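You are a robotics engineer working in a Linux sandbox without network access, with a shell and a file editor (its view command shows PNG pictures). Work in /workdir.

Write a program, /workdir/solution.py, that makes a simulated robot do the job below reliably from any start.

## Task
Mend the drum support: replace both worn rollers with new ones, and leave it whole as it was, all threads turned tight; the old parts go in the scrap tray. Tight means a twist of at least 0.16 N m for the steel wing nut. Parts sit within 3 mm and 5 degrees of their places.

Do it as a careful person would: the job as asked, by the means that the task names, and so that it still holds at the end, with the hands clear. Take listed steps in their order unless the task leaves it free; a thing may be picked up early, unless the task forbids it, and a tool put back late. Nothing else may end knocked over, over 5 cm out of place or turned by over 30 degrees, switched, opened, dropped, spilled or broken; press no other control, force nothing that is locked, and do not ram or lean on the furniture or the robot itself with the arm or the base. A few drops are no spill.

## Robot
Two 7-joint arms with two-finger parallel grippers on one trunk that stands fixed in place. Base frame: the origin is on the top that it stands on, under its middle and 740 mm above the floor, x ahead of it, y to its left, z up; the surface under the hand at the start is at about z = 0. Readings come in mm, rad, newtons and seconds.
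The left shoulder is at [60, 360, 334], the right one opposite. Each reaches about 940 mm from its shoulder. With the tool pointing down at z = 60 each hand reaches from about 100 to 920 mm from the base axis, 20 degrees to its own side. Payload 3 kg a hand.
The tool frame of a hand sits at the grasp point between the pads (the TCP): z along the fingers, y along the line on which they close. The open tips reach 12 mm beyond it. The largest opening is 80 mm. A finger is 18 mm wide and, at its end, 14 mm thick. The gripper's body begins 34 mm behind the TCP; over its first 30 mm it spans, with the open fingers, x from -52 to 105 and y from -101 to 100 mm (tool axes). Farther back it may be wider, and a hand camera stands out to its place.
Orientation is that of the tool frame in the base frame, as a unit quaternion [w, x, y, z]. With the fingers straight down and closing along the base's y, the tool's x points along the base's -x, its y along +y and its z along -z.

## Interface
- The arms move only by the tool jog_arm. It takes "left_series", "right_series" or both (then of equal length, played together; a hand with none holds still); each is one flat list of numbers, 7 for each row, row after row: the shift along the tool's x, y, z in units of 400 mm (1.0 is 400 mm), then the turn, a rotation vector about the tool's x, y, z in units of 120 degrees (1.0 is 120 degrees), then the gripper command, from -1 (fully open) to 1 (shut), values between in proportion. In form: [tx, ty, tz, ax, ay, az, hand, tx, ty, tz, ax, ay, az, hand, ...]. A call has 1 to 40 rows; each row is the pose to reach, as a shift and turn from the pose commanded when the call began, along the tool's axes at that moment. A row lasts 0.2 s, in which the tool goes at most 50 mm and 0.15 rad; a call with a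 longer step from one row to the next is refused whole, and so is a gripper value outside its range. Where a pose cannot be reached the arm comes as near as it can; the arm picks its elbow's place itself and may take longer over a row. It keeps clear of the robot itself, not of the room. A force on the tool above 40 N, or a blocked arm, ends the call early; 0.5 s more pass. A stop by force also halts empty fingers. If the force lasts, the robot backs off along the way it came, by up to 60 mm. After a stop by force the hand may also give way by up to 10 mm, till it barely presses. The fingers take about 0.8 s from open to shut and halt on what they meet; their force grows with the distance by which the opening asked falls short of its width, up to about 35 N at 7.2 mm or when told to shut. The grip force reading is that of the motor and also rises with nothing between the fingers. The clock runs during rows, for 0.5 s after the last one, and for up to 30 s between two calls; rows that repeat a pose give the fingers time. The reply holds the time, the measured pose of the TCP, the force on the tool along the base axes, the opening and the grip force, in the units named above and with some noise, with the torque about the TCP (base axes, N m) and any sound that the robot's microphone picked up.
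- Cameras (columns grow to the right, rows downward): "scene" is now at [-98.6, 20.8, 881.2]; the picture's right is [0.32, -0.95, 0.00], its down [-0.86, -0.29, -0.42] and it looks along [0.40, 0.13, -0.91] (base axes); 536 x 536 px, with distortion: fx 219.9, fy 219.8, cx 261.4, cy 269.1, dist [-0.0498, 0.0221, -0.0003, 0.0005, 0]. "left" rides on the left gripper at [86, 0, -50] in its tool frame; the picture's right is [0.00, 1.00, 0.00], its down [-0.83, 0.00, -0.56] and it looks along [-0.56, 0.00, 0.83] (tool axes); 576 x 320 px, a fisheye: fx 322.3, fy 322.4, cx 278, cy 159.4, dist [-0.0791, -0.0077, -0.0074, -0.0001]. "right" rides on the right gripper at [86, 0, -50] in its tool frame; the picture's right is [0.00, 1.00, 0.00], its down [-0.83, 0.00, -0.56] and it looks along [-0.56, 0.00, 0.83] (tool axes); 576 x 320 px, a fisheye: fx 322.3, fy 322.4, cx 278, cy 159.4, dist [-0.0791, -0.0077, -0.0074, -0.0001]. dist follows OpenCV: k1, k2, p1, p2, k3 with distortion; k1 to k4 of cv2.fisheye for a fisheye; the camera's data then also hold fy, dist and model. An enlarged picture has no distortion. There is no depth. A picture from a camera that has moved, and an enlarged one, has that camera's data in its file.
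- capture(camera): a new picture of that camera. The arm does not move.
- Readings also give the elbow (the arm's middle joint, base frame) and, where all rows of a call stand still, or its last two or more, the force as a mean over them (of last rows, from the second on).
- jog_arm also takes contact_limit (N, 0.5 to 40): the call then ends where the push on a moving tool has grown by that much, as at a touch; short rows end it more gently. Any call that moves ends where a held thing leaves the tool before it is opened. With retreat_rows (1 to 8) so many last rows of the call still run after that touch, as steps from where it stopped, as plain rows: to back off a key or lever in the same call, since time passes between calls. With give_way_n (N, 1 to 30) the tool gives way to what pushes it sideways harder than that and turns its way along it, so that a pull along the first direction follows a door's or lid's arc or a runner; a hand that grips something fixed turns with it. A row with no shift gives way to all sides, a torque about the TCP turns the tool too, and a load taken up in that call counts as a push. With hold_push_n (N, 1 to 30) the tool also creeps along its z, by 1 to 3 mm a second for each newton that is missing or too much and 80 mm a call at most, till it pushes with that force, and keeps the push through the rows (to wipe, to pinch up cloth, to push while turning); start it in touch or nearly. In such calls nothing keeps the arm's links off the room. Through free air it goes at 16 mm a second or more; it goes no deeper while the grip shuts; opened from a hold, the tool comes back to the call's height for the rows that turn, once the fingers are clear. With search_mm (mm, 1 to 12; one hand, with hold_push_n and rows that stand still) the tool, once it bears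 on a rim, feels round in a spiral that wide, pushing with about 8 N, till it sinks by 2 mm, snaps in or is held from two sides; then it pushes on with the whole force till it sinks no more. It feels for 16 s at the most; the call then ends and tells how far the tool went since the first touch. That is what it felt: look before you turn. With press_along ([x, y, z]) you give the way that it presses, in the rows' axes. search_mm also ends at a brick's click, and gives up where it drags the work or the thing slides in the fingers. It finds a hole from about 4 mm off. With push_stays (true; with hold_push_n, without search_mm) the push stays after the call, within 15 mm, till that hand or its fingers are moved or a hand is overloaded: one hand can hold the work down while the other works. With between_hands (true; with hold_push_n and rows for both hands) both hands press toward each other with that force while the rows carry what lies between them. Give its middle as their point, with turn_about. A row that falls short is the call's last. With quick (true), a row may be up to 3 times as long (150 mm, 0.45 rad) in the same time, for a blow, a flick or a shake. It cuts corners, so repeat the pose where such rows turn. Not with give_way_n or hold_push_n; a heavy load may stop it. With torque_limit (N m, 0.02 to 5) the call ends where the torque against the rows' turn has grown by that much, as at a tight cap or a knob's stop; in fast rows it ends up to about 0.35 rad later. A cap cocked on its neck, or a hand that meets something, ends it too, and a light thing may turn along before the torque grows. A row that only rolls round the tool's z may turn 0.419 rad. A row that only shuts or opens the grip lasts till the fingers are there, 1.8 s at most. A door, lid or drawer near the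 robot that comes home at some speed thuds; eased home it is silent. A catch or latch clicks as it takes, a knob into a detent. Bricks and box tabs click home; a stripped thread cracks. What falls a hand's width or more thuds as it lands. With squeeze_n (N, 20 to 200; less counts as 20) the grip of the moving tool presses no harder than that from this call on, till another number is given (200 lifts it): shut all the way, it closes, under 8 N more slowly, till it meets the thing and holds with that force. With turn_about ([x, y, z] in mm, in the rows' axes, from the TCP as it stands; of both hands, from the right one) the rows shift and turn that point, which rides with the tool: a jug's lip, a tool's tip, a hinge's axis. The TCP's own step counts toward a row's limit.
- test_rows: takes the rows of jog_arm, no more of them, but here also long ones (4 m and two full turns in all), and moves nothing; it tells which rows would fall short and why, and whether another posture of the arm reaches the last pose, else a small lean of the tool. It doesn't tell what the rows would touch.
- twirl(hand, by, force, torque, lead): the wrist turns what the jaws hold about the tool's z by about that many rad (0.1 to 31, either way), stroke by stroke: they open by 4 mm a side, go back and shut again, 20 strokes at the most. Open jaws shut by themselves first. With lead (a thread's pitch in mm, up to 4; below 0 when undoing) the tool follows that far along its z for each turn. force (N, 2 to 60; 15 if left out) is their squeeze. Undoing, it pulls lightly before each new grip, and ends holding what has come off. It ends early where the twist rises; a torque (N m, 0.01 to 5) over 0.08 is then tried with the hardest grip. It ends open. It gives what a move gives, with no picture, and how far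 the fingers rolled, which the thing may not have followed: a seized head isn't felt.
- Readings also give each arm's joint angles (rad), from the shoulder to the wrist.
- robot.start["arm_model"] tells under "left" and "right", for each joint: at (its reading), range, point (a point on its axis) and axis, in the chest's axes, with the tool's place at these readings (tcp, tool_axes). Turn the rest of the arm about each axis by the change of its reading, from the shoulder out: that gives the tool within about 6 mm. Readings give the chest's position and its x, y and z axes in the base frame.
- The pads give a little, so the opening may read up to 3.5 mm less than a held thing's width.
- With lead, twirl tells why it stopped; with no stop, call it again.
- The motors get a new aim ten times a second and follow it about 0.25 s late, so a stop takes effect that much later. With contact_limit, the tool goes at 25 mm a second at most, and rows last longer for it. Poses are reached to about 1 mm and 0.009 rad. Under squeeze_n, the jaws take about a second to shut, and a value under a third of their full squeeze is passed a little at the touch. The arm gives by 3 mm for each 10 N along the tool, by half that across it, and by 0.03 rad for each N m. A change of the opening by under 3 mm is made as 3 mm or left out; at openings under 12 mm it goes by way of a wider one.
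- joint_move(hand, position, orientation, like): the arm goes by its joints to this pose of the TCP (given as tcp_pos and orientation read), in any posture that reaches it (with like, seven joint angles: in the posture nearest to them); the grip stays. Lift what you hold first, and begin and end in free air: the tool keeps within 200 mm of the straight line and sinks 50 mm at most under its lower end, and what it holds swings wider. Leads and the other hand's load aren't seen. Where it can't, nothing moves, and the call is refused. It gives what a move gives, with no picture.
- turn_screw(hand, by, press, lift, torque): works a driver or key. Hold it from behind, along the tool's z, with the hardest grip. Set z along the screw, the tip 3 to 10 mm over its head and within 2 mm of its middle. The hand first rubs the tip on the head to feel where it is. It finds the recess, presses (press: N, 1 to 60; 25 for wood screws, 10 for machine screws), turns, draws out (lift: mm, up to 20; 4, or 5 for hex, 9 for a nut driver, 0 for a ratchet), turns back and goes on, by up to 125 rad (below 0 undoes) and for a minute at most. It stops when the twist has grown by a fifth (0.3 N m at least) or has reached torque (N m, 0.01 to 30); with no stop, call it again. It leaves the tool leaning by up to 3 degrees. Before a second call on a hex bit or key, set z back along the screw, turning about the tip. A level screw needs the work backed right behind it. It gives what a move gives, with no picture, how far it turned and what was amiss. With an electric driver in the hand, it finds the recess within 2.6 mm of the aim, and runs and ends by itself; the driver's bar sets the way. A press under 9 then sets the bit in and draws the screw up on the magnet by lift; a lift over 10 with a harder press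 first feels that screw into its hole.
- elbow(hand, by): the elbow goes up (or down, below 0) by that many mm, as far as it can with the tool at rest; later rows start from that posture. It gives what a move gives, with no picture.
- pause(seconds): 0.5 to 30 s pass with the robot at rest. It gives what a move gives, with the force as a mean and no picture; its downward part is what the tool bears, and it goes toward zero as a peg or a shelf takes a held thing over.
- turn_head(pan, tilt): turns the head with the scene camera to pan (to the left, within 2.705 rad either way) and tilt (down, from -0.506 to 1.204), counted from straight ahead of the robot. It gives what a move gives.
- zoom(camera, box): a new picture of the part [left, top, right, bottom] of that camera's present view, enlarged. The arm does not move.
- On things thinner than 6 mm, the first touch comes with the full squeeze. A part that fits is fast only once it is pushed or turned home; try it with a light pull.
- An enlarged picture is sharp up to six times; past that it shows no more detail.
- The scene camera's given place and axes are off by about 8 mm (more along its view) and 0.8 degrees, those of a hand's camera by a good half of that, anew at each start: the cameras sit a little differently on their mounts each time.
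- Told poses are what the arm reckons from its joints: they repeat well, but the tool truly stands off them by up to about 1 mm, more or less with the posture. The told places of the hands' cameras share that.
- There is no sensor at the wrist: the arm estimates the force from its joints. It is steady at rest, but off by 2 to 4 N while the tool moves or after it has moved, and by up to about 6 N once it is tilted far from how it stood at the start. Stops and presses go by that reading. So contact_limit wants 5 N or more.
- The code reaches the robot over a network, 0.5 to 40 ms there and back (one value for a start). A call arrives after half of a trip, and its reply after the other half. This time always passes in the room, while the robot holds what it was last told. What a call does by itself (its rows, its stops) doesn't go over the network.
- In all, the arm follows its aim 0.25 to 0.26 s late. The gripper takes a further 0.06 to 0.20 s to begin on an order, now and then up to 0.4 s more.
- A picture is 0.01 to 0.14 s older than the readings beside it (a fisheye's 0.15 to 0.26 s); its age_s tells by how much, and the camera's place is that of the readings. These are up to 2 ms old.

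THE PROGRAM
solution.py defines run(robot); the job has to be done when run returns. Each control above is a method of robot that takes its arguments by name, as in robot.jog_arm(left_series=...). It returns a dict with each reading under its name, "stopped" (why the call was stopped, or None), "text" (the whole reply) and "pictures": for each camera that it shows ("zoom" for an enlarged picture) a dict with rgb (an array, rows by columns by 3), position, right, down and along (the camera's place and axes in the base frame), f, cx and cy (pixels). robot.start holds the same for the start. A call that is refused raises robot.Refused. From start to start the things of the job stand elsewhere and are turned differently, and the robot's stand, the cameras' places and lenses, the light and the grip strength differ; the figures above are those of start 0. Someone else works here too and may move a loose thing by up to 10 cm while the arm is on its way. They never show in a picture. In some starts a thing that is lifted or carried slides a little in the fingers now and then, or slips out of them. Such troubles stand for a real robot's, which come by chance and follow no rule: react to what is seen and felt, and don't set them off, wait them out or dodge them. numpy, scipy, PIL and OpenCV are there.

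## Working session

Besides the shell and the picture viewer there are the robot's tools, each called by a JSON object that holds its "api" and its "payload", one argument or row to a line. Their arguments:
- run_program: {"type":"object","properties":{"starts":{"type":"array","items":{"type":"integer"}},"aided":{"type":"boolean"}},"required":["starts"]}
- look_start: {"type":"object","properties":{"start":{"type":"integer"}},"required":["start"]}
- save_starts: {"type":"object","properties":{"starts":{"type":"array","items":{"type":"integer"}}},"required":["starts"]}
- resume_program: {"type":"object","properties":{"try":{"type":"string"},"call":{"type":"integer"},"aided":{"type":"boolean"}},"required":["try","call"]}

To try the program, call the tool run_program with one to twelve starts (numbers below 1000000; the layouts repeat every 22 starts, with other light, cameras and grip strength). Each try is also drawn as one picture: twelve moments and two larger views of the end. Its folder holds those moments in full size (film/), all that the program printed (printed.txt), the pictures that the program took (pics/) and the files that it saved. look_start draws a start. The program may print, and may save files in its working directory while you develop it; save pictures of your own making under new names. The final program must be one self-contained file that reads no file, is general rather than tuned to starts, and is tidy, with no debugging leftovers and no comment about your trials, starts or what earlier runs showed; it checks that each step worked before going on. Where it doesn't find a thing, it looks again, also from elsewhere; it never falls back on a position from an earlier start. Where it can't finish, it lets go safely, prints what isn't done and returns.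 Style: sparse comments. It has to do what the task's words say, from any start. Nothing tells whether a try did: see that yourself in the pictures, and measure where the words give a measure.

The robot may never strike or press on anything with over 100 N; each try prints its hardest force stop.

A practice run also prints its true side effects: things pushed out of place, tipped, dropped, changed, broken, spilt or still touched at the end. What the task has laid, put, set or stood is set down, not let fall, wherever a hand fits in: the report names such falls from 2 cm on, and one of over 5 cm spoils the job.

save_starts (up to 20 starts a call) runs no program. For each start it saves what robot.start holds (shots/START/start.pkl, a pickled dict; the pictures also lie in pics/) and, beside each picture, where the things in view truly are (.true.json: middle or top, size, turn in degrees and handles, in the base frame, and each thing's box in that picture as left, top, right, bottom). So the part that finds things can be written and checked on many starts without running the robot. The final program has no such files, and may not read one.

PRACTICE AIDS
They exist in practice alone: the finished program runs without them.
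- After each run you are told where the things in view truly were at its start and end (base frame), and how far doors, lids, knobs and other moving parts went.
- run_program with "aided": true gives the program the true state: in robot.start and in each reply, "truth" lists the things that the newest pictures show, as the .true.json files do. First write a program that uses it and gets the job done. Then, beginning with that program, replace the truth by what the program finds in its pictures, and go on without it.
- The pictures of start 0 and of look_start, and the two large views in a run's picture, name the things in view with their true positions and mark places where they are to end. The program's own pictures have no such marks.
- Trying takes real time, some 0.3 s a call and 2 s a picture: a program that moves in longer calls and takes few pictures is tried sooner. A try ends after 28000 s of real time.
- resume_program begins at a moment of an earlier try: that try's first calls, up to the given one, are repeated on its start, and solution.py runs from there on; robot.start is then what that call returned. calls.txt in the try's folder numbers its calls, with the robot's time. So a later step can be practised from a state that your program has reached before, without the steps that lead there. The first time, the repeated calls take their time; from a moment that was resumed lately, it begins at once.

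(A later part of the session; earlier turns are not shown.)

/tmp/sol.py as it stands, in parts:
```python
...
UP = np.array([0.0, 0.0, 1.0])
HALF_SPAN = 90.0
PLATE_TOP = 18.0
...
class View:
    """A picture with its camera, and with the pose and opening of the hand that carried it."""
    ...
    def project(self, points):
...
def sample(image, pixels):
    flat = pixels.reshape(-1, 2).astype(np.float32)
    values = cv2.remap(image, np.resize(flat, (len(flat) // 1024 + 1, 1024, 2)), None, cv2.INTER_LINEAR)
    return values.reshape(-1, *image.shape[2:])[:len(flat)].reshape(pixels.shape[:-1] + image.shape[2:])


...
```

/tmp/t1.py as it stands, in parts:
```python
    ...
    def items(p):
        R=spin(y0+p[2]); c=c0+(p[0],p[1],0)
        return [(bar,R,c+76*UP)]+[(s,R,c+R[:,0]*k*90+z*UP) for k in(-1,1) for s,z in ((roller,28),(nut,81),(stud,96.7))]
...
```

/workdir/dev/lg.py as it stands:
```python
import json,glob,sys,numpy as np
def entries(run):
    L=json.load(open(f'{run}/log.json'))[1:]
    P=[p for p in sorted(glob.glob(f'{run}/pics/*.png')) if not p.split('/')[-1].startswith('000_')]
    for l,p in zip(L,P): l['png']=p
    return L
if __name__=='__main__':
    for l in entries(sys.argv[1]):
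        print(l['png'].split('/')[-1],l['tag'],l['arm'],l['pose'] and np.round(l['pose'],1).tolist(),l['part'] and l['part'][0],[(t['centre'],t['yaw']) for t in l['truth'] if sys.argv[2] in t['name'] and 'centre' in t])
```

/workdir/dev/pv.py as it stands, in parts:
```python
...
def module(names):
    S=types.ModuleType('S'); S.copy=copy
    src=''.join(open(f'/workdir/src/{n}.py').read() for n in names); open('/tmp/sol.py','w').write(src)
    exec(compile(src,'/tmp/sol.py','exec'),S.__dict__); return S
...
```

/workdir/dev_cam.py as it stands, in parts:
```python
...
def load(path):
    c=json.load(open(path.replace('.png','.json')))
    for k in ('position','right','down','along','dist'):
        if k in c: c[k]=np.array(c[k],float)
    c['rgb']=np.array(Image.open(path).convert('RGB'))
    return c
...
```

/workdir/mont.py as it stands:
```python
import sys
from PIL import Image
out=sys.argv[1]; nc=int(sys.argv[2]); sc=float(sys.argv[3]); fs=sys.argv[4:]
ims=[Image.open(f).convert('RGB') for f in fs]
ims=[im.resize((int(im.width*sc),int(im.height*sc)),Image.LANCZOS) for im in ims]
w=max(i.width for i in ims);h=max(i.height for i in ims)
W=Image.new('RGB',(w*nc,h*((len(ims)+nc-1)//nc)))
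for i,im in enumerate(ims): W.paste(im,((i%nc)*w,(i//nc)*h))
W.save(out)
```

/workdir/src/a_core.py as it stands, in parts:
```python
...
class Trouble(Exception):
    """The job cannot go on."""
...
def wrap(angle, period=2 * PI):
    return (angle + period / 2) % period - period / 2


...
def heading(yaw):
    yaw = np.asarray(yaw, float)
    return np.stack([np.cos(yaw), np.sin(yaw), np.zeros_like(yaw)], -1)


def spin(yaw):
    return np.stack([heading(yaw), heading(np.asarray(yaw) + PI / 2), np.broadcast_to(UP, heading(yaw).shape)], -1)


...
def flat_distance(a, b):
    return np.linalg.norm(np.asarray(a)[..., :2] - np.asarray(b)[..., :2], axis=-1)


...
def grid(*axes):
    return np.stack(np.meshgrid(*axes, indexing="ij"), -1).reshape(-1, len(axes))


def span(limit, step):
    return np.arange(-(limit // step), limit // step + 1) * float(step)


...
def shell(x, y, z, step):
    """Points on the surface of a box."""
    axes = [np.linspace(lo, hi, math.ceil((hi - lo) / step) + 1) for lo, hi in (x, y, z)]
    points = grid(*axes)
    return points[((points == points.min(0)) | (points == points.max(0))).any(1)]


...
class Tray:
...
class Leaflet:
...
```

View /tmp/m1.png

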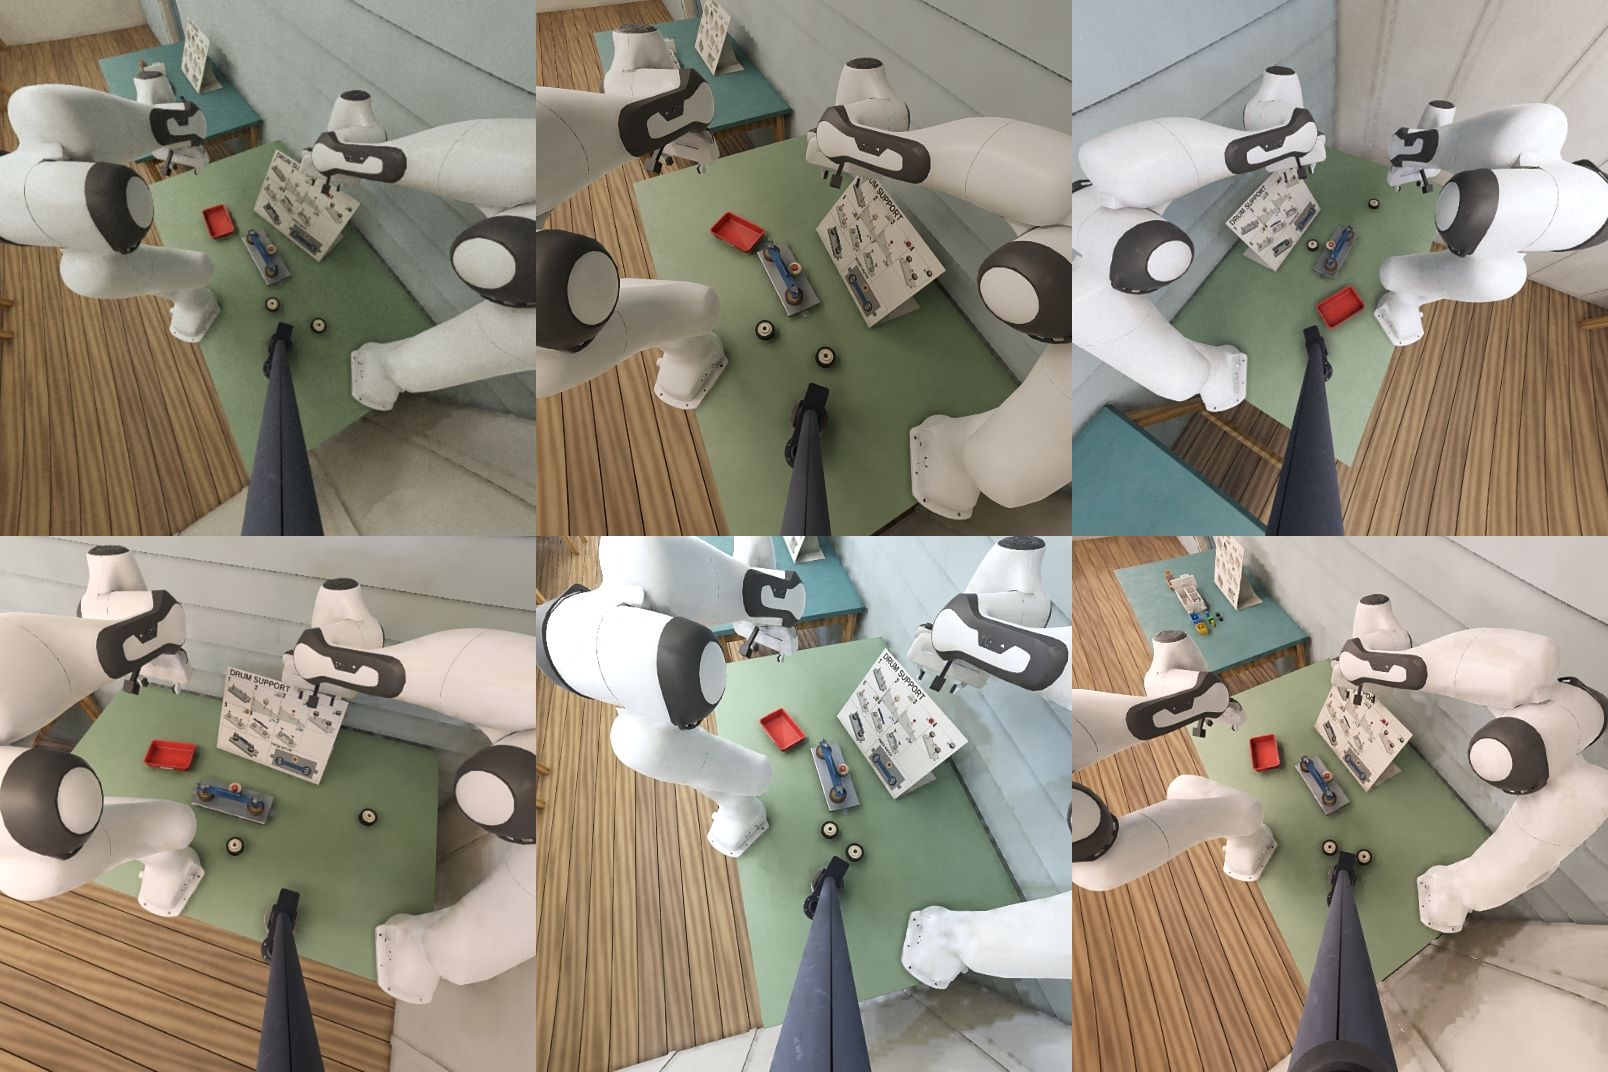

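```bash
cd /workdir && export OMP_NUM_THREADS=1 OPENBLAS_NUM_THREADS=1 && python dev/col2.py 2>&1 | tail -20; cat dev_cam.py; python - <<'E'
import pickle
s=pickle.load(open('shots/0/start.pkl','rb'))
print(s.keys()); print({k:(v if k!='rgb' else v.shape) for k,v in s['pictures']['scene'].items()})
import json
for i in range(22):
    T=json.load(open(f'shots/{i}/pics/000_scene.true.json'))['things']
    g=lambda n:[(t['centre'][:2],t['yaw']) for t in T if t['name']==n]
    print(i,g('tie bar'),g('scrap tray'),g('drum support leaflet'),[c for c,y in g('new roller')])
E
```

```text
ref        182 [-0.16 -0.14 -0.11 -0.06 -0.05] [-0.32 -0.28 -0.23 -0.2  -0.17] [4.68 4.8  4.89 5.   5.17]
table      6247 [-0.04 -0.02  0.    0.02  0.04] [-0.05 -0.02  0.    0.03  0.08] [-0.79 -0.15  0.    0.11  0.28]
brown      395 [0.25 0.27 0.3  0.31 0.34] [-0.06 -0.03 -0.    0.02  0.03] [-0.82 -0.56 -0.43 -0.32 -0.24]
tan        407 [0.18 0.22 0.24 0.27 0.29] [-0.18 -0.15 -0.13 -0.11 -0.05] [-0.28 -0.02  0.07  0.15  0.18]
brasstop   424 [0.1  0.21 0.29 0.33 0.39] [-0.79 -0.72 -0.64 -0.42  0.12] [-0.57 -0.38 -0.26 -0.09  0.41]
steel      628 [0.05 0.07 0.09 0.12 0.14] [0.11 0.14 0.17 0.21 0.25] [-0.48 -0.27 -0.09  0.25  0.6 ]
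red        164 [0.26 0.75 1.   1.28 1.33] [-0.15  0.03  0.08  0.12  0.14] [-1.43 -0.99 -0.7  -0.41 -0.29]
plate      334 [-0.2   0.08  0.1   0.12  0.19] [0.03 0.16 0.2  0.23 0.49] [-0.88 -0.35  0.01  0.36  0.56]
brassside  153 [0.08 0.15 0.21 0.24 0.27] [-1.17 -1.01 -0.72 -0.47 -0.21] [-0.96 -0.78 -0.63 -0.49 -0.36]
black      522 [0.1  0.12 0.14 0.16 0.17] [0.11 0.16 0.18 0.21 0.24] [-1.37 -1.2  -1.1  -1.   -0.82]
cream      532 [0.12 0.13 0.14 0.15 0.17] [0.08 0.1  0.11 0.12 0.14] [0.29 0.36 0.4  0.45 0.49]
blue       162 [-0.28 -0.24 -0.19 -0.1  -0.02] [0.33 0.4  0.48 0.54 0.58] [-0.76 -0.49 -0.28 -0.11  0.02]
idler      615 [0.11 0.14 0.16 0.19 0.56] [0.03 0.06 0.09 0.11 0.29] [-1.02  0.05  0.24  0.34  0.42]
clip       600 [0.27 0.62 0.9  1.09 1.2 ] [0.01 0.04 0.07 0.11 0.18] [-1.53 -0.8  -0.62 -0.27  0.12]
import numpy as np, cv2, json, pickle
from PIL import Image
def load(path):
    c=json.load(open(path.replace('.png','.json')))
    for k in ('position','right','down','along','dist'):
        if k in c: c[k]=np.array(c[k],float)
    c['rgb']=np.array(Image.open(path).convert('RGB'))
    return c
def project(c,P):
    d=np.asarray(P,float)-c['position']
    z=d@c['along']; x=d@c['right']; y=d@c['down']
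    m=c.get('model')
    if m=='fisheye':
        r=np.hypot(x,y)+1e-9; t=np.arctan2(r,z); k=c['dist']; t2=t*t
        s=t*(1+t2*(k[0]+t2*(k[1]+t2*(k[2]+t2*k[3]))))/r
        a,b=x*s,y*s
    else:
        a,b=x/z,y/z
        if m=='radial':
            k=c['dist']; r2=a*a+b*b; g=1+r2*(k[0]+r2*(k[1]+r2*k[4]))
            a,b=a*g+2*k[2]*a*b+k[3]*(r2+2*a*a), b*g+k[2]*(r2+2*b*b)+2*k[3]*a*b
    return np.stack([c['cx']+c['f']*a,c['cy']+c.get('fy',c['f'])*b],-1)
def topview(c,x0,x1,y0,y1,z,res):
    X,Y=np.meshgrid(np.arange(x1,x0,-res),np.arange(y1,y0,-res),indexing='ij')
    uv=project(c,np.stack([X,Y,np.full(X.shape,z)],-1)).astype(np.float32)
    return cv2.remap(c['rgb'],uv[...,0],uv[...,1],cv2.INTER_LINEAR)
dict_keys(['stopped', 'text', 'clock', 'left_tcp_pos', 'left_orientation', 'left_force', 'left_wrist_torque', 'left_gripper_width', 'left_grip_force', 'left_joint angles', 'left_elbow', 'right_tcp_pos', 'right_orientation', 'right_force', 'right_wrist_torque', 'right_gripper_width', 'right_grip_force', 'right_joint angles', 'right_elbow', 'chest position', 'chest axes', 'head pan, tilt', 'pictures', 'arm_model'])
{'position': array([-98.6,  20.8, 881.2]), 'right': array([ 0.3217, -0.9468,  0.    ]), 'down': array([-0.8597, -0.2921, -0.419 ]), 'along': array([ 0.3967,  0.1348, -0.908 ]), 'f': 219.9, 'cx': 261.4, 'cy': 269.1, 'fy': 219.8, 'dist': array([-0.0498,  0.0221, -0.0003,  0.0005,  0.    ]), 'model': 'radial', 'age_s': 0.049, 'rgb': (536, 536, 3)}
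0 [([343.0, 180.0], -135.0)] [([457.0, 442.0], -140.0)] [([583.0, 77.0], -117.0)] [[149.0, 72.0], [124.0, -123.0]]
1 [([343.0, 180.0], -135.0)] [([654.0, 355.0], -140.0)] [([570.0, 6.0], -138.0)] [[268.0, 304.0], [254.0, -62.0]]
2 [([343.0, 180.0], -135.0)] [([557.0, 375.0], -122.0)] [([586.0, 54.0], -134.0)] [[284.0, -68.0], [156.0, -51.0]]
3 [([343.0, 180.0], -135.0)] [([593.0, 438.0], -139.0)] [([591.0, -35.0], -135.0)] [[438.0, 52.0], [231.0, -90.0]]
4 [([378.0, 216.0], -135.0)] [([498.0, 437.0], -102.0)] [([530.0, -35.0], -139.0)] [[189.0, 201.0], [172.0, 4.0]]
5 [([343.0, 180.0], -135.0)] [([583.0, 432.0], -129.0)] [([543.0, -1.0], -133.0)] [[171.0, 253.0], [134.0, -14.0]]
6 [([378.0, 216.0], -135.0)] [([504.0, 491.0], -138.0)] [([674.0, 110.0], -129.0)] [[264.0, 42.0], [215.0, 218.0]]
7 [([343.0, 180.0], -135.0)] [([595.0, 331.0], -133.0)] [([601.0, 19.0], -123.0)] [[185.0, -38.0], [133.0, 59.0]]
8 [([343.0, 180.0], -135.0)] [([533.0, 409.0], -170.0)] [([519.0, -18.0], -152.0)] [[166.0, -109.0], [144.0, 132.0]]
9 [([343.0, 180.0], -135.0)] [([423.0, 441.0], -114.0)] [([580.0, 63.0], -122.0)] [[161.0, 80.0], [137.0, -27.0]]
10 [([343.0, 180.0], -135.0)] [([438.0, 424.0], -135.0)] [([611.0, -7.0], -127.0)] [[376.0, 27.0], [103.0, 143.0]]
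11 [([343.0, 180.0], -135.0)] [([493.0, 426.0], -155.0)] [([535.0, -70.0], -137.0)] [[358.0, -3.0], [177.0, -35.0]]
12 [([385.0, -223.0], -45.0)] [] [([600.0, 2.0], -46.0)] [[616.0, -498.0], [462.0, -113.0]]
13 [([343.0, 180.0], -135.0)] [([471.0, 416.0], -142.0)] [([628.0, -4.0], -129.0)] [[342.0, -96.0], [154.0, 195.0]]
14 [([315.0, 270.0], -90.0)] [([437.0, 561.0], -81.0)] [([609.0, 195.0], -97.0)] [[173.0, 204.0], [405.0, -191.0]]
15 [([343.0, 180.0], -135.0)] [([578.0, 401.0], -126.0)] [([582.0, 46.0], -119.0)] [[147.0, 19.0], [187.0, 236.0]]
16 [([343.0, 180.0], -135.0)] [([483.0, 476.0], -167.0)] [([619.0, 40.0], -129.0)] [[234.0, -21.0], [131.0, 102.0]]
17 [([343.0, 180.0], -135.0)] [] [([519.0, -9.0], -135.0)] [[224.0, 232.0], [238.0, 18.0]]
18 [([343.0, 180.0], -135.0)] [([527.0, 429.0], -99.0)] [([594.0, 62.0], -122.0)] [[163.0, 191.0], [164.0, -25.0]]
19 [([343.0, 180.0], -135.0)] [([598.0, 429.0], -141.0)] [([632.0, 41.0], -119.0)] [[145.0, 79.0], [270.0, -87.0]]
20 [([343.0, 180.0], -135.0)] [([439.0, 451.0], -153.0)] [([578.0, 65.0], -133.0)] [[96.0, 69.0], [90.0, -61.0]]
21 [([385.0, -223.0], -45.0)] [] [([669.0, -113.0], -55.0)] [[308.0, -332.0], [615.0, -396.0]]
```

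```bash
cd /workdir && python mont.py /tmp/m1.png 3 1.0 runs/019_start0/pics/006_scene.png runs/019_start0/pics/007_zoom.png runs/019_start0/pics/008_zoom.png $(python dev/lg.py runs/019_start12 x | grep parked | awk '{print "runs/019_start12/pics/"$1}')
```

```text
(no output)
```

View /tmp/m1.png

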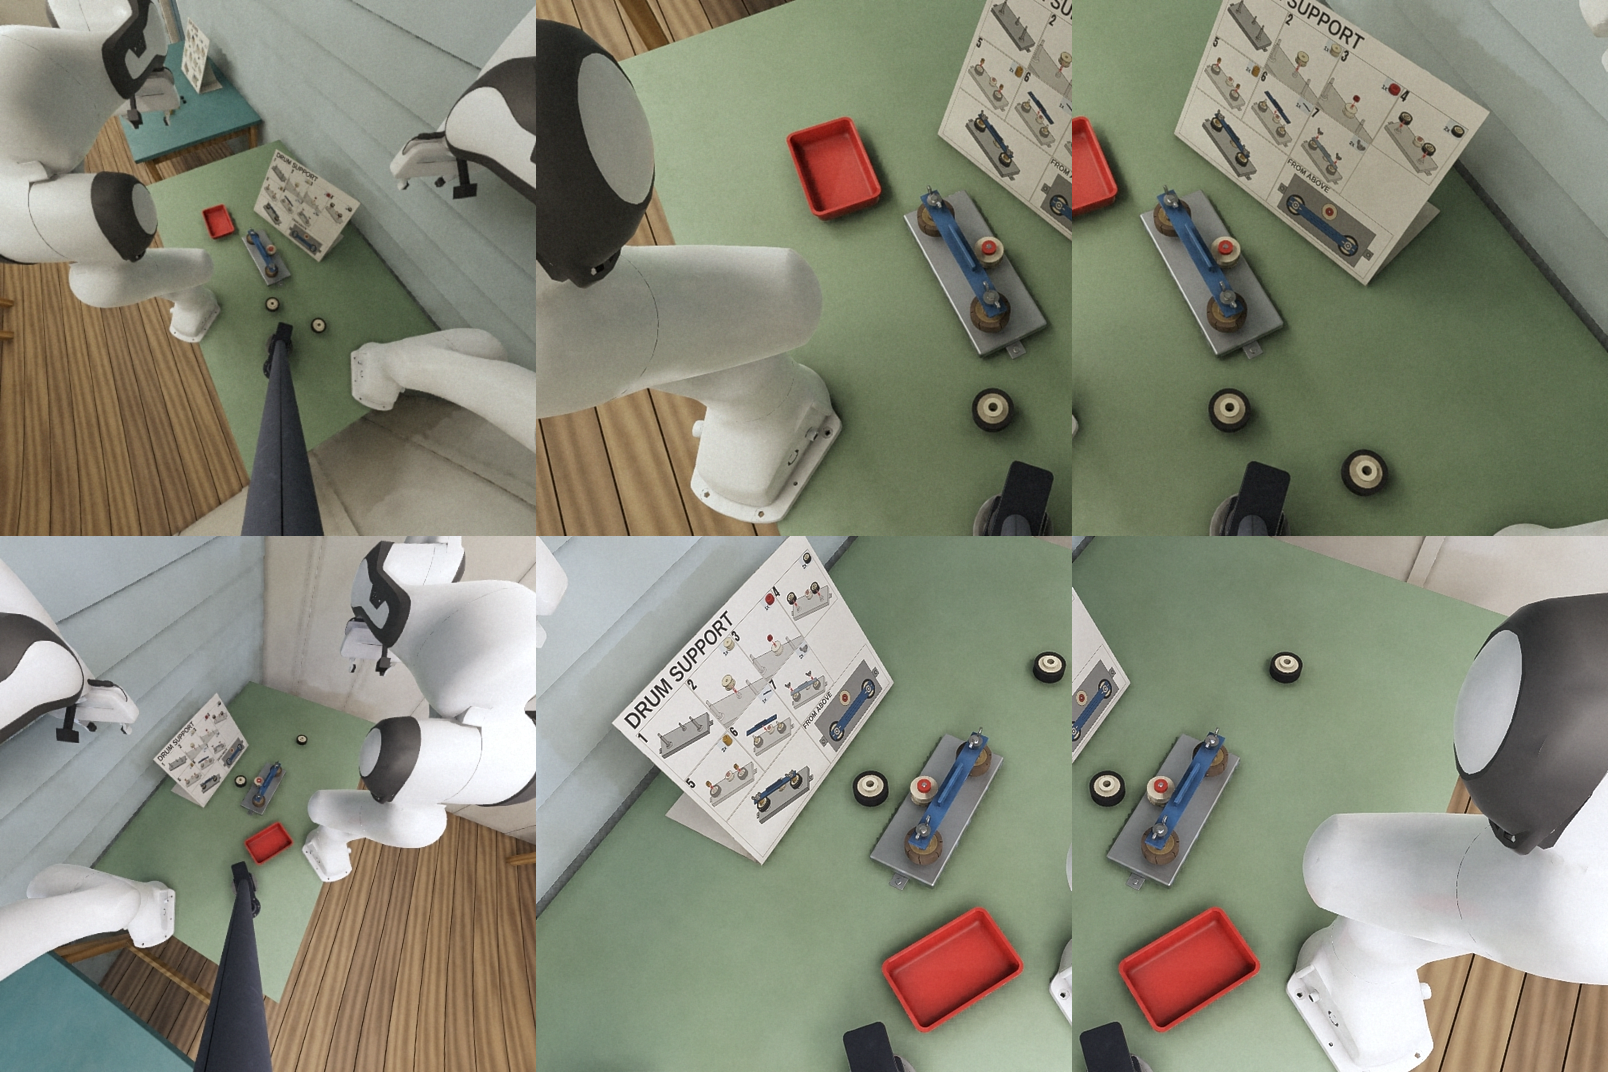

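```bash
cd /workdir && cat > src/c_tint.py <<'E'


# ---------------------------------------------------------------- finding things by their colours

# Bounds on log red/green, log blue/green and log green, each counted from the table's own.
TINTS = dict(table=[(-0.1, 0.075), (-0.12, 0.11), (-9, 9)], brown=[(0.19, 0.48), (-0.25, 0.09), (-1.3, 0.25)],
             brass=[(0.03, 0.6), (-9, -0.3), (-9, 9)], black=[(0.03, 0.3), (0.0, 0.4), (-9, -0.65)],
             cream=[(0.08, 0.24), (0.02, 0.2), (0.0, 9)], blue=[(-9, 0.03), (0.3, 9), (-9, 9)],
             red=[(0.5, 9), (-9, 9), (-9, 9)], steel=[(0.03, 0.22), (0.09, 0.33), (-0.9, 9)],
             paper=[(0.06, 0.26), (0.05, 0.3), (-0.25, 9)])


def chroma(rgb):
    red, green, blue = np.moveaxis(np.log(cv2.GaussianBlur(rgb.astype(np.float32), (0, 0), 0.8) + 4), -1, 0)
    return np.dstack([red - green, blue - green, green])


def table_colour(rgb):
    """The chroma of the green table top, if the picture shows enough of it."""
    colours = chroma(rgb).reshape(-1, 3)
    green = ((colours > (-0.4, -9, 3.5)) & (colours < (-0.02, -0.1, 9))).all(1)
    return np.median(colours[green], 0) if green.mean() > 0.02 else None


def tint(view, name):
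    """From 0 to 1, how much each pixel has that tint; with a leading minus, how much it lacks it."""
    if name not in view.cache:
        if name[0] == "-":
            view.cache[name] = 1 - tint(view, name[1:])
        else:
            colours, (low, high) = chroma(view.rgb) - view.table, np.transpose(TINTS[name])
            margin = (np.minimum(colours - low, high - colours) / (0.05, 0.06, 0.2)).min(-1)
            view.cache[name] = np.clip(0.5 + margin, 0, 1).astype(np.float32)
    return view.cache[name]


def tint_at(views, name, points):
    return np.max([sample(tint(view, name), view.project(points)) for view in views], 0)


def rate(views, swatches, places, yaws):
    """How well swatches, each a tint and its points, fit at each of the places with each of the yaws."""
    turns = spin(yaws).swapaxes(1, 2)
    return np.mean([tint_at(views, name, places[:, None, None] + points @ turns).mean(-1) for name, points in swatches], 0)


def locate(views, swatches, places, yaws):
    """The best fit of the swatches near any of the places and yaws: score, place and yaw."""
    yaws = np.array(yaws, float)
    if len(places) > 1500:
        places = places[np.argsort(-rate(views, swatches[:1], places, yaws[:1])[:, 0])[:1500]]
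    for pitch in (4, 2, 1, 0):
        scores = rate(views, swatches, places, yaws)
        weights = np.exp((scores - scores.max()) / 0.004) if pitch < 2 else scores == scores.max()
        i, j = np.unravel_index(scores.argmax(), scores.shape)
        weights = weights * (flat_distance(places, places[i]) < 15)[:, None] * (np.abs(yaws - yaws[j]) < 0.2)
        place, yaw = np.average(places, 0, weights.sum(1)), np.average(yaws, 0, weights.sum(0))
        places = place + grid(span(3, 1), span(3, 1), [0]) * pitch
        yaws = yaw + span(3 if len(yaws) > 1 else 0, 1) * pitch * 0.008
    return scores.max(), place, yaw


def ring(radius, z, count=12):
    return heading(np.arange(count) * 2 * PI / count) * radius + UP * z


def frame(x, y, z, step=20):
    return shell((-x, x), (-y, y), (-1, 1), step)[::1] * (1, 1, 0) + UP * z


def outline(x, y, z):
    return np.vstack([grid(np.linspace(-x, x, 9)[1:-1], [-y, y], [z]), grid([-x, x], np.linspace(-y, y, 7)[1:-1], [z])])


def on_sheet(across, up):
    points = grid(across, up)
    return np.column_stack([points[:, 0], points[:, 1] * math.sin(Leaflet.SLOPE), points[:, 1] * math.cos(Leaflet.SLOPE)])


SUPPORT_SWATCHES = [
    ("blue", grid([-6, 6], [0], [88])), ("blue", grid(np.linspace(-70, 70, 8), [-8, 8], [81])),
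    ("-blue", grid(np.linspace(-70, 70, 8), [-21, 21], [81])), ("red", ring(6, 56, 4) + (0, 45, 0)),
    ("brown", np.vstack([ring(22, 50)[[2, 3, 4, 8, 9, 10]] + (x, 0, 0) for x in (-HALF_SPAN, HALF_SPAN)])),
    ("-table", outline(124, 49, PLATE_TOP) + (0, 17, 0)), ("table", outline(138, 63, 10) + (0, 17, 0))]
TRAY_SWATCHES = [("red", ring(25, 20, 6)), ("red", outline(83, 53, Tray.RIM)), ("-red", outline(93, 63, Tray.RIM))]
ROLLER_SWATCHES = [("black", ring(25, 22)), ("cream", ring(11, 29)), ("table", ring(40, 15))]
LEAFLET_SWATCHES = [
    ("-table", ring(5, 5, 3)), ("paper", on_sheet(np.linspace(-190, 190, 9), [6])),
    ("paper", on_sheet([-203, 203], np.linspace(15, 285, 6))), ("table", on_sheet(np.linspace(-190, 190, 9), [0]) - (0, 10, 0)),
    ("table", on_sheet([-222, 222], np.linspace(0, 120, 5))), ("paper", on_sheet(np.linspace(-150, 150, 4), [60, 130, 200, 280]))]


def table_top(views):
    """Rows of x, y, bare radius and distance from the table's edge, for places on the table."""
    xs, ys = np.arange(-200, 900, 4.0), np.arange(-800, 800, 4.0)
    plane = grid(xs, ys, [0]).reshape(len(xs), len(ys), 3)
    bare = (cv2.GaussianBlur(tint_at(views, "table", plane), (0, 0), 1) > 0.5).astype(np.uint8)
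    count, labels, sizes, _ = cv2.connectedComponentsWithStats(cv2.morphologyEx(bare, cv2.MORPH_OPEN, np.ones((5, 5))))
    if count < 2:
        raise Trouble("the table is not to be seen")
    bare = (labels == 1 + sizes[1:, 4].argmax()).astype(np.uint8)
    hull = cv2.fillConvexPoly(np.zeros_like(bare), cv2.convexHull(cv2.findNonZero(bare)), 1)
    hull[[0, -1]] = hull[:, [0, -1]] = 0
    rooms = [4 * cv2.distanceTransform(mask, cv2.DIST_L2, 5) for mask in (bare, hull)]
    ground = np.dstack([plane[..., :2], *rooms])[::4, ::4].reshape(-1, 4)
    return ground[ground[:, 3] > 0]
E
cat > dev/surv.py <<'E'
import sys,glob,pickle,time; sys.path.insert(0,'/workdir/dev')
from pv import *
S=module(['a_core','c_view','c_tint']); np.set_printoptions(suppress=True,linewidth=200)
PI=np.pi
for i in map(int,sys.argv[1:]):
    st=pickle.load(open(f'shots/{i}/start.pkl','rb')); T=json.load(open(f'shots/{i}/pics/000_scene.true.json'))['things']
    t0=time.time()
    v=S.View(st['pictures']['scene']); v.table=S.table_colour(v.rgb); V=[v]
    G=S.table_top(V); P=G[:,:3]*(1,1,0); P=(P[:,None]+S.grid([0,8],[0,8],[0])).reshape(-1,3)
    g=lambda n:[t for t in T if t['name']==n]
    sc,c,y=S.locate(V,S.SUPPORT_SWATCHES,P,np.arange(0,2*PI,PI/30))
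    b=g('tie bar')[0]; d=(c-b['centre'])*(1,1,0); idl=g('idler pulley')
    o=f"{i} sup {sc:.2f} {d[:2].round()} {np.degrees(S.wrap(y-np.radians(b['yaw']),PI)):.1f} {'ok' if not idl or S.heading(y+PI/2)@(np.array(idl[0]['centre'])-b['centre'])>0 else 'FLIP'}"
    sc,c,y=S.locate(V,S.TRAY_SWATCHES,P,np.arange(0,PI,PI/30))
    b=g('scrap tray'); o+=f" | tray {sc:.2f} "+(f"{(c-d-b[0]['centre'])[:2].round()} {np.degrees(S.wrap(y-np.radians(b[0]['yaw']),PI)):.1f}" if b else '')
    Q=P
    for k in range(3):
        sc,c,y=S.locate(V,S.ROLLER_SWATCHES,Q,[0]); Q=Q[S.flat_distance(Q,c)>50]
        b=min(g('new roller'),key=lambda t:S.flat_distance(t['centre'],c)); o+=f" | r {sc:.2f} "+(f"{(c-d-b['centre'])[:2].round()}" if k<2 else '')
    Q=G[:,:3]*(1,1,0)
    sc,c,y=S.locate(V,S.LEAFLET_SWATCHES,Q[(G[:,2]<1)&(G[:,3]>30)],np.arange(-PI,0,PI/30))
    b=g('drum support leaflet')[0]; yaw=np.radians(b['yaw']); cc=np.array(b['centre'])
    if S.heading(yaw+PI/2)@cc<0: yaw+=PI
    o+=f" | leaf {sc:.2f} {((c-d-cc)@S.spin(yaw)+(0,96.5,0))[:2].round()} {np.degrees(S.wrap(y-yaw)):.1f}"
    print(o,round(time.time()-t0,1))
E
export OMP_NUM_THREADS=1 OPENBLAS_NUM_THREADS=1; python dev/surv.py $(seq 0 19) > /tmp/o1.txt & sleep 1; python dev/surv.py $(seq 20 39) 42 43 > /tmp/o2.txt; wait; cat /tmp/o1.txt /tmp/o2.txt
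```

```text
0 sup 0.83 [ -6. -10.] 0.6 ok | tray 0.94 [ -7. -10.] 0.7 | r 0.70 [ 2. -2.] | r 0.67 [ 5. -3.] | r 0.48  | leaf 0.94 [1. 6.] 1.4 1.2
1 sup 0.90 [ 1. -9.] -0.3 ok | tray 0.92 [-4. -6.] 0.4 | r 0.73 [ 1. -0.] | r 0.72 [-1. -2.] | r 0.52  | leaf 0.93 [-0.  6.] 0.2 1.3
2 sup 0.89 [2. 9.] -0.1 ok | tray 0.93 [-4. -4.] 0.1 | r 0.78 [3. 2.] | r 0.71 [3. 1.] | r 0.50  | leaf 0.92 [3. 4.] 0.8 1.2
3 sup 0.89 [4. 1.] 0.4 ok | tray 0.91 [-8. -7.] 0.9 | r 0.75 [ 1. -4.] | r 0.74 [ 4. -1.] | r 0.56  | leaf 0.92 [-3.  9.] 1.5 1.1
4 sup 0.90 [-36.  16.] 0.5 ok | tray 0.94 [-3.  3.] 0.2 | r 0.81 [2. 2.] | r 0.75 [4. 2.] | r 0.56  | leaf 0.95 [-0.  3.] 0.1 1.2
5 sup 0.91 [  2. -16.] -0.7 ok | tray 0.97 [-10. -15.] 0.5 | r 0.77 [ 3. -3.] | r 0.78 [6. 6.] | r 0.50  | leaf 0.96 [3. 2.] -0.2 1.1
6 sup 0.90 [ -8. -14.] -0.9 ok | tray 0.94 [ -3. -11.] 1.9 | r 0.84 [-1.  3.] | r 0.87 [3. 2.] | r 0.56  | leaf 0.93 [2. 4.] -0.1 1.1
7 sup 0.89 [-4. -8.] -1.3 ok | tray 0.92 [ 8. -3.] -1.0 | r 0.79 [-2.  4.] | r 0.77 [-1.  2.] | r 0.57  | leaf 0.92 [5. 8.] 0.4 1.2
8 sup 0.90 [ 6. -4.] -0.4 ok | tray 0.96 [-6. -6.] 1.0 | r 0.75 [4. 5.] | r 0.71 [ 4. -2.] | r 0.52  | leaf 0.93 [-3.  6.] -0.4 1.1
9 sup 0.90 [ 6. -8.] -0.7 ok | tray 0.98 [-3. -7.] 0.1 | r 0.78 [0. 1.] | r 0.71 [2. 1.] | r 0.56  | leaf 0.96 [4. 7.] 0.1 1.2
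10 sup 0.90 [-9. -3.] 0.2 ok | tray 0.95 [-5. -4.] 2.3 | r 0.81 [0. 0.] | r 0.85 [-2. -4.] | r 0.54  | leaf 0.94 [2. 7.] 0.7 1.1
11 sup 0.88 [ 2. -2.] -0.5 ok | tray 0.92 [-7. -8.] 0.0 | r 0.68 [ 0. -0.] | r 0.70 [1. 1.] | r 0.56  | leaf 0.94 [5. 6.] -0.1 1.2
12 sup 0.85 [-7. 14.] 0.5 ok | tray 0.99  | r 0.76 [-1.  0.] | r 0.60 [-4.  1.] | r 0.50  | leaf 0.93 [-0.  6.] -0.8 1.0
13 sup 0.87 [12. 12.] 0.0 ok | tray 0.92 [3. 1.] 1.1 | r 0.77 [ 2. -3.] | r 0.69 [ 1. -2.] | r 0.55  | leaf 0.93 [-2.  8.] 0.8 1.1
14 sup 0.89 [ -7. -12.] -0.1 ok | tray 0.93 [-1. -9.] -0.8 | r 0.81 [-1.  3.] | r 0.74 [ 4. -0.] | r 0.57  | leaf 0.99 [-1.  4.] 0.4 1.1
15 sup 0.89 [6. 2.] 0.1 ok | tray 0.92 [-3. -7.] -0.4 | r 0.80 [-2.  1.] | r 0.76 [-2. -3.] | r 0.57  | leaf 0.93 [-1.  7.] 0.8 1.1
16 sup 0.89 [-11.   9.] 0.3 ok | tray 0.93 [-3. -1.] 0.7 | r 0.56 [190. -35.] | r 0.52 [ -72. -106.] | r 0.50  | leaf 0.94 [-1.  4.] 1.4 1.1
17 sup 0.89 [18.  9.] -0.1 ok | tray 0.90  | r 0.81 [-2. -1.] | r 0.79 [-2. -1.] | r 0.54  | leaf 0.92 [-9.  8.] -0.8 1.1
18 sup 0.89 [  3. -10.] 0.1 ok | tray 0.91 [-2. -3.] 2.2 | r 0.85 [-2.  1.] | r 0.80 [-1. -0.] | r 0.50  | leaf 0.95 [2. 5.] 0.3 1.1
19 sup 0.90 [-23.  10.] 0.3 ok | tray 0.95 [-11.  -7.] 0.3 | r 0.85 [6. 4.] | r 0.76 [7. 0.] | r 0.50  | leaf 0.98 [-1.  4.] 1.1 1.0
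20 sup 0.88 [12.  4.] -1.5 ok | tray 0.94 [ 2. -9.] -0.3 | r 0.71 [5. 9.] | r 0.73 [7. 5.] | r 0.53  | leaf 0.93 [3. 5.] -0.5 1.3
21 sup 0.89 [-1. 14.] 0.7 ok | tray 0.97  | r 0.80 [-3. -0.] | r 0.69 [-4. -2.] | r 0.56  | leaf 0.94 [-5.  4.] -1.3 1.2
22 sup 0.89 [-5. -7.] -0.2 ok | tray 0.93 [-5. -9.] 0.8 | r 0.67 [ 1. -1.] | r 0.68 [2. 2.] | r 0.55  | leaf 0.95 [6. 3.] 1.1 1.1
23 sup 0.90 [-8. -9.] -1.4 ok | tray 0.92 [ -6. -14.] 0.2 | r 0.76 [-4.  0.] | r 0.78 [ 0. -2.] | r 0.54  | leaf 0.92 [2. 9.] -0.2 1.1
24 sup 0.87 [-4.  7.] 0.9 ok | tray 0.91 [1. 3.] 1.1 | r 0.70 [ 1. -3.] | r 0.75 [ 3. -4.] | r 0.55  | leaf 0.90 [-8.  6.] 0.9 1.1
25 sup 0.87 [-6. -5.] -0.2 ok | tray 0.93 [-1. -1.] 1.2 | r 0.68 [2. 2.] | r 0.69 [5. 1.] | r 0.57  | leaf 0.92 [1. 4.] 1.3 1.1
26 sup 0.86 [0. 1.] -0.8 ok | tray 0.95 [ 2. -4.] -0.5 | r 0.74 [3. 5.] | r 0.57 [1. 2.] | r 0.53  | leaf 0.95 [-0.  5.] -0.5 1.3
27 sup 0.91 [-0. -2.] -0.2 ok | tray 0.96 [ -9. -11.] 0.5 | r 0.83 [ 5. -3.] | r 0.75 [8. 2.] | r 0.50  | leaf 0.95 [-0.  2.] -0.1 1.1
28 sup 0.88 [-1.  6.] -0.1 ok | tray 0.92 [-9. -8.] 1.4 | r 0.77 [-1. -1.] | r 0.69 [-1. -2.] | r 0.58  | leaf 0.91 [-8.  5.] 0.8 1.2
29 sup 0.86 [ -6. -11.] -1.2 ok | tray 0.93 [ 2. -9.] -0.2 | r 0.68 [-3.  5.] | r 0.67 [1. 4.] | r 0.48  | leaf 0.89 [6. 9.] 0.0 1.1
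30 sup 0.89 [-9. 19.] 0.5 ok | tray 0.92 [-1. -1.] 0.2 | r 0.72 [ 4. -2.] | r 0.70 [ 1. -1.] | r 0.56  | leaf 0.89 [-6.  7.] -0.1 1.2
31 sup 0.89 [17. -9.] 0.2 ok | tray 0.95 [-3. -1.] 0.2 | r 0.74 [-1. -1.] | r 0.79 [-0.  0.] | r 0.55  | leaf 0.93 [-5. 10.] 0.6 1.0
32 sup 0.89 [0. 4.] -0.1 ok | tray 0.94 [-0. -3.] 1.6 | r 0.75 [2. 1.] | r 0.72 [-1.  0.] | r 0.53  | leaf 0.92 [0. 7.] 0.5 1.2
33 sup 0.88 [-0. -2.] -0.0 ok | tray 0.91 [ 0. -2.] 1.4 | r 0.73 [ 3. -0.] | r 0.70 [4. 1.] | r 0.54  | leaf 0.93 [-1.  7.] 0.6 1.1
34 sup 0.89 [9. 3.] 1.2 ok | tray 0.97  | r 0.71 [2. 1.] | r 0.66 [ 5. -2.] | r 0.54  | leaf 0.92 [-2.  8.] -0.7 1.2
35 sup 0.89 [1. 9.] 0.2 ok | tray 0.92 [2. 2.] 1.2 | r 0.78 [ 3. -1.] | r 0.70 [ 0. -1.] | r 0.56  | leaf 0.82 [33.  7.] 1.6 1.1
36 sup 0.84 [-10. -11.] 0.6 ok | tray 0.92 [-4. -5.] 1.7 | r 0.75 [9. 1.] | r 0.70 [2. 4.] | r 0.55  | leaf 0.96 [-4.  6.] 1.9 1.1
37 sup 0.88 [-1.  4.] 0.4 ok | tray 0.90 [-2. -4.] 0.8 | r 0.75 [-3. -5.] | r 0.74 [-4.  0.] | r 0.52  | leaf 0.89 [-9. 11.] 0.2 1.0
38 sup 0.88 [12.  1.] -0.5 ok | tray 0.92 [ 3. -4.] 0.5 | r 0.83 [-1.  0.] | r 0.76 [-1. -0.] | r 0.50  | leaf 0.93 [-0.  5.] 1.3 1.1
39 sup 0.88 [19. -7.] -0.5 ok | tray 0.90 [-7. -9.] 1.4 | r 0.77 [-1.  1.] | r 0.75 [-1.  0.] | r 0.53  | leaf 0.77 [-159.   48.] -27.4 1.1
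42 sup 0.89 [-7.  1.] 0.2 ok | tray 0.92 [-3. -2.] 0.8 | r 0.75 [-1. -1.] | r 0.72 [ 2. -3.] | r 0.52  | leaf 0.93 [-3.  6.] 0.6 1.0
43 sup 0.90 [14. 21.] 0.6 ok | tray 1.00  | r 0.77 [3. 2.] | r 0.52 [-7.  6.] | r 0.52  | leaf 0.94 [-3.  2.] -0.1 1.1
```

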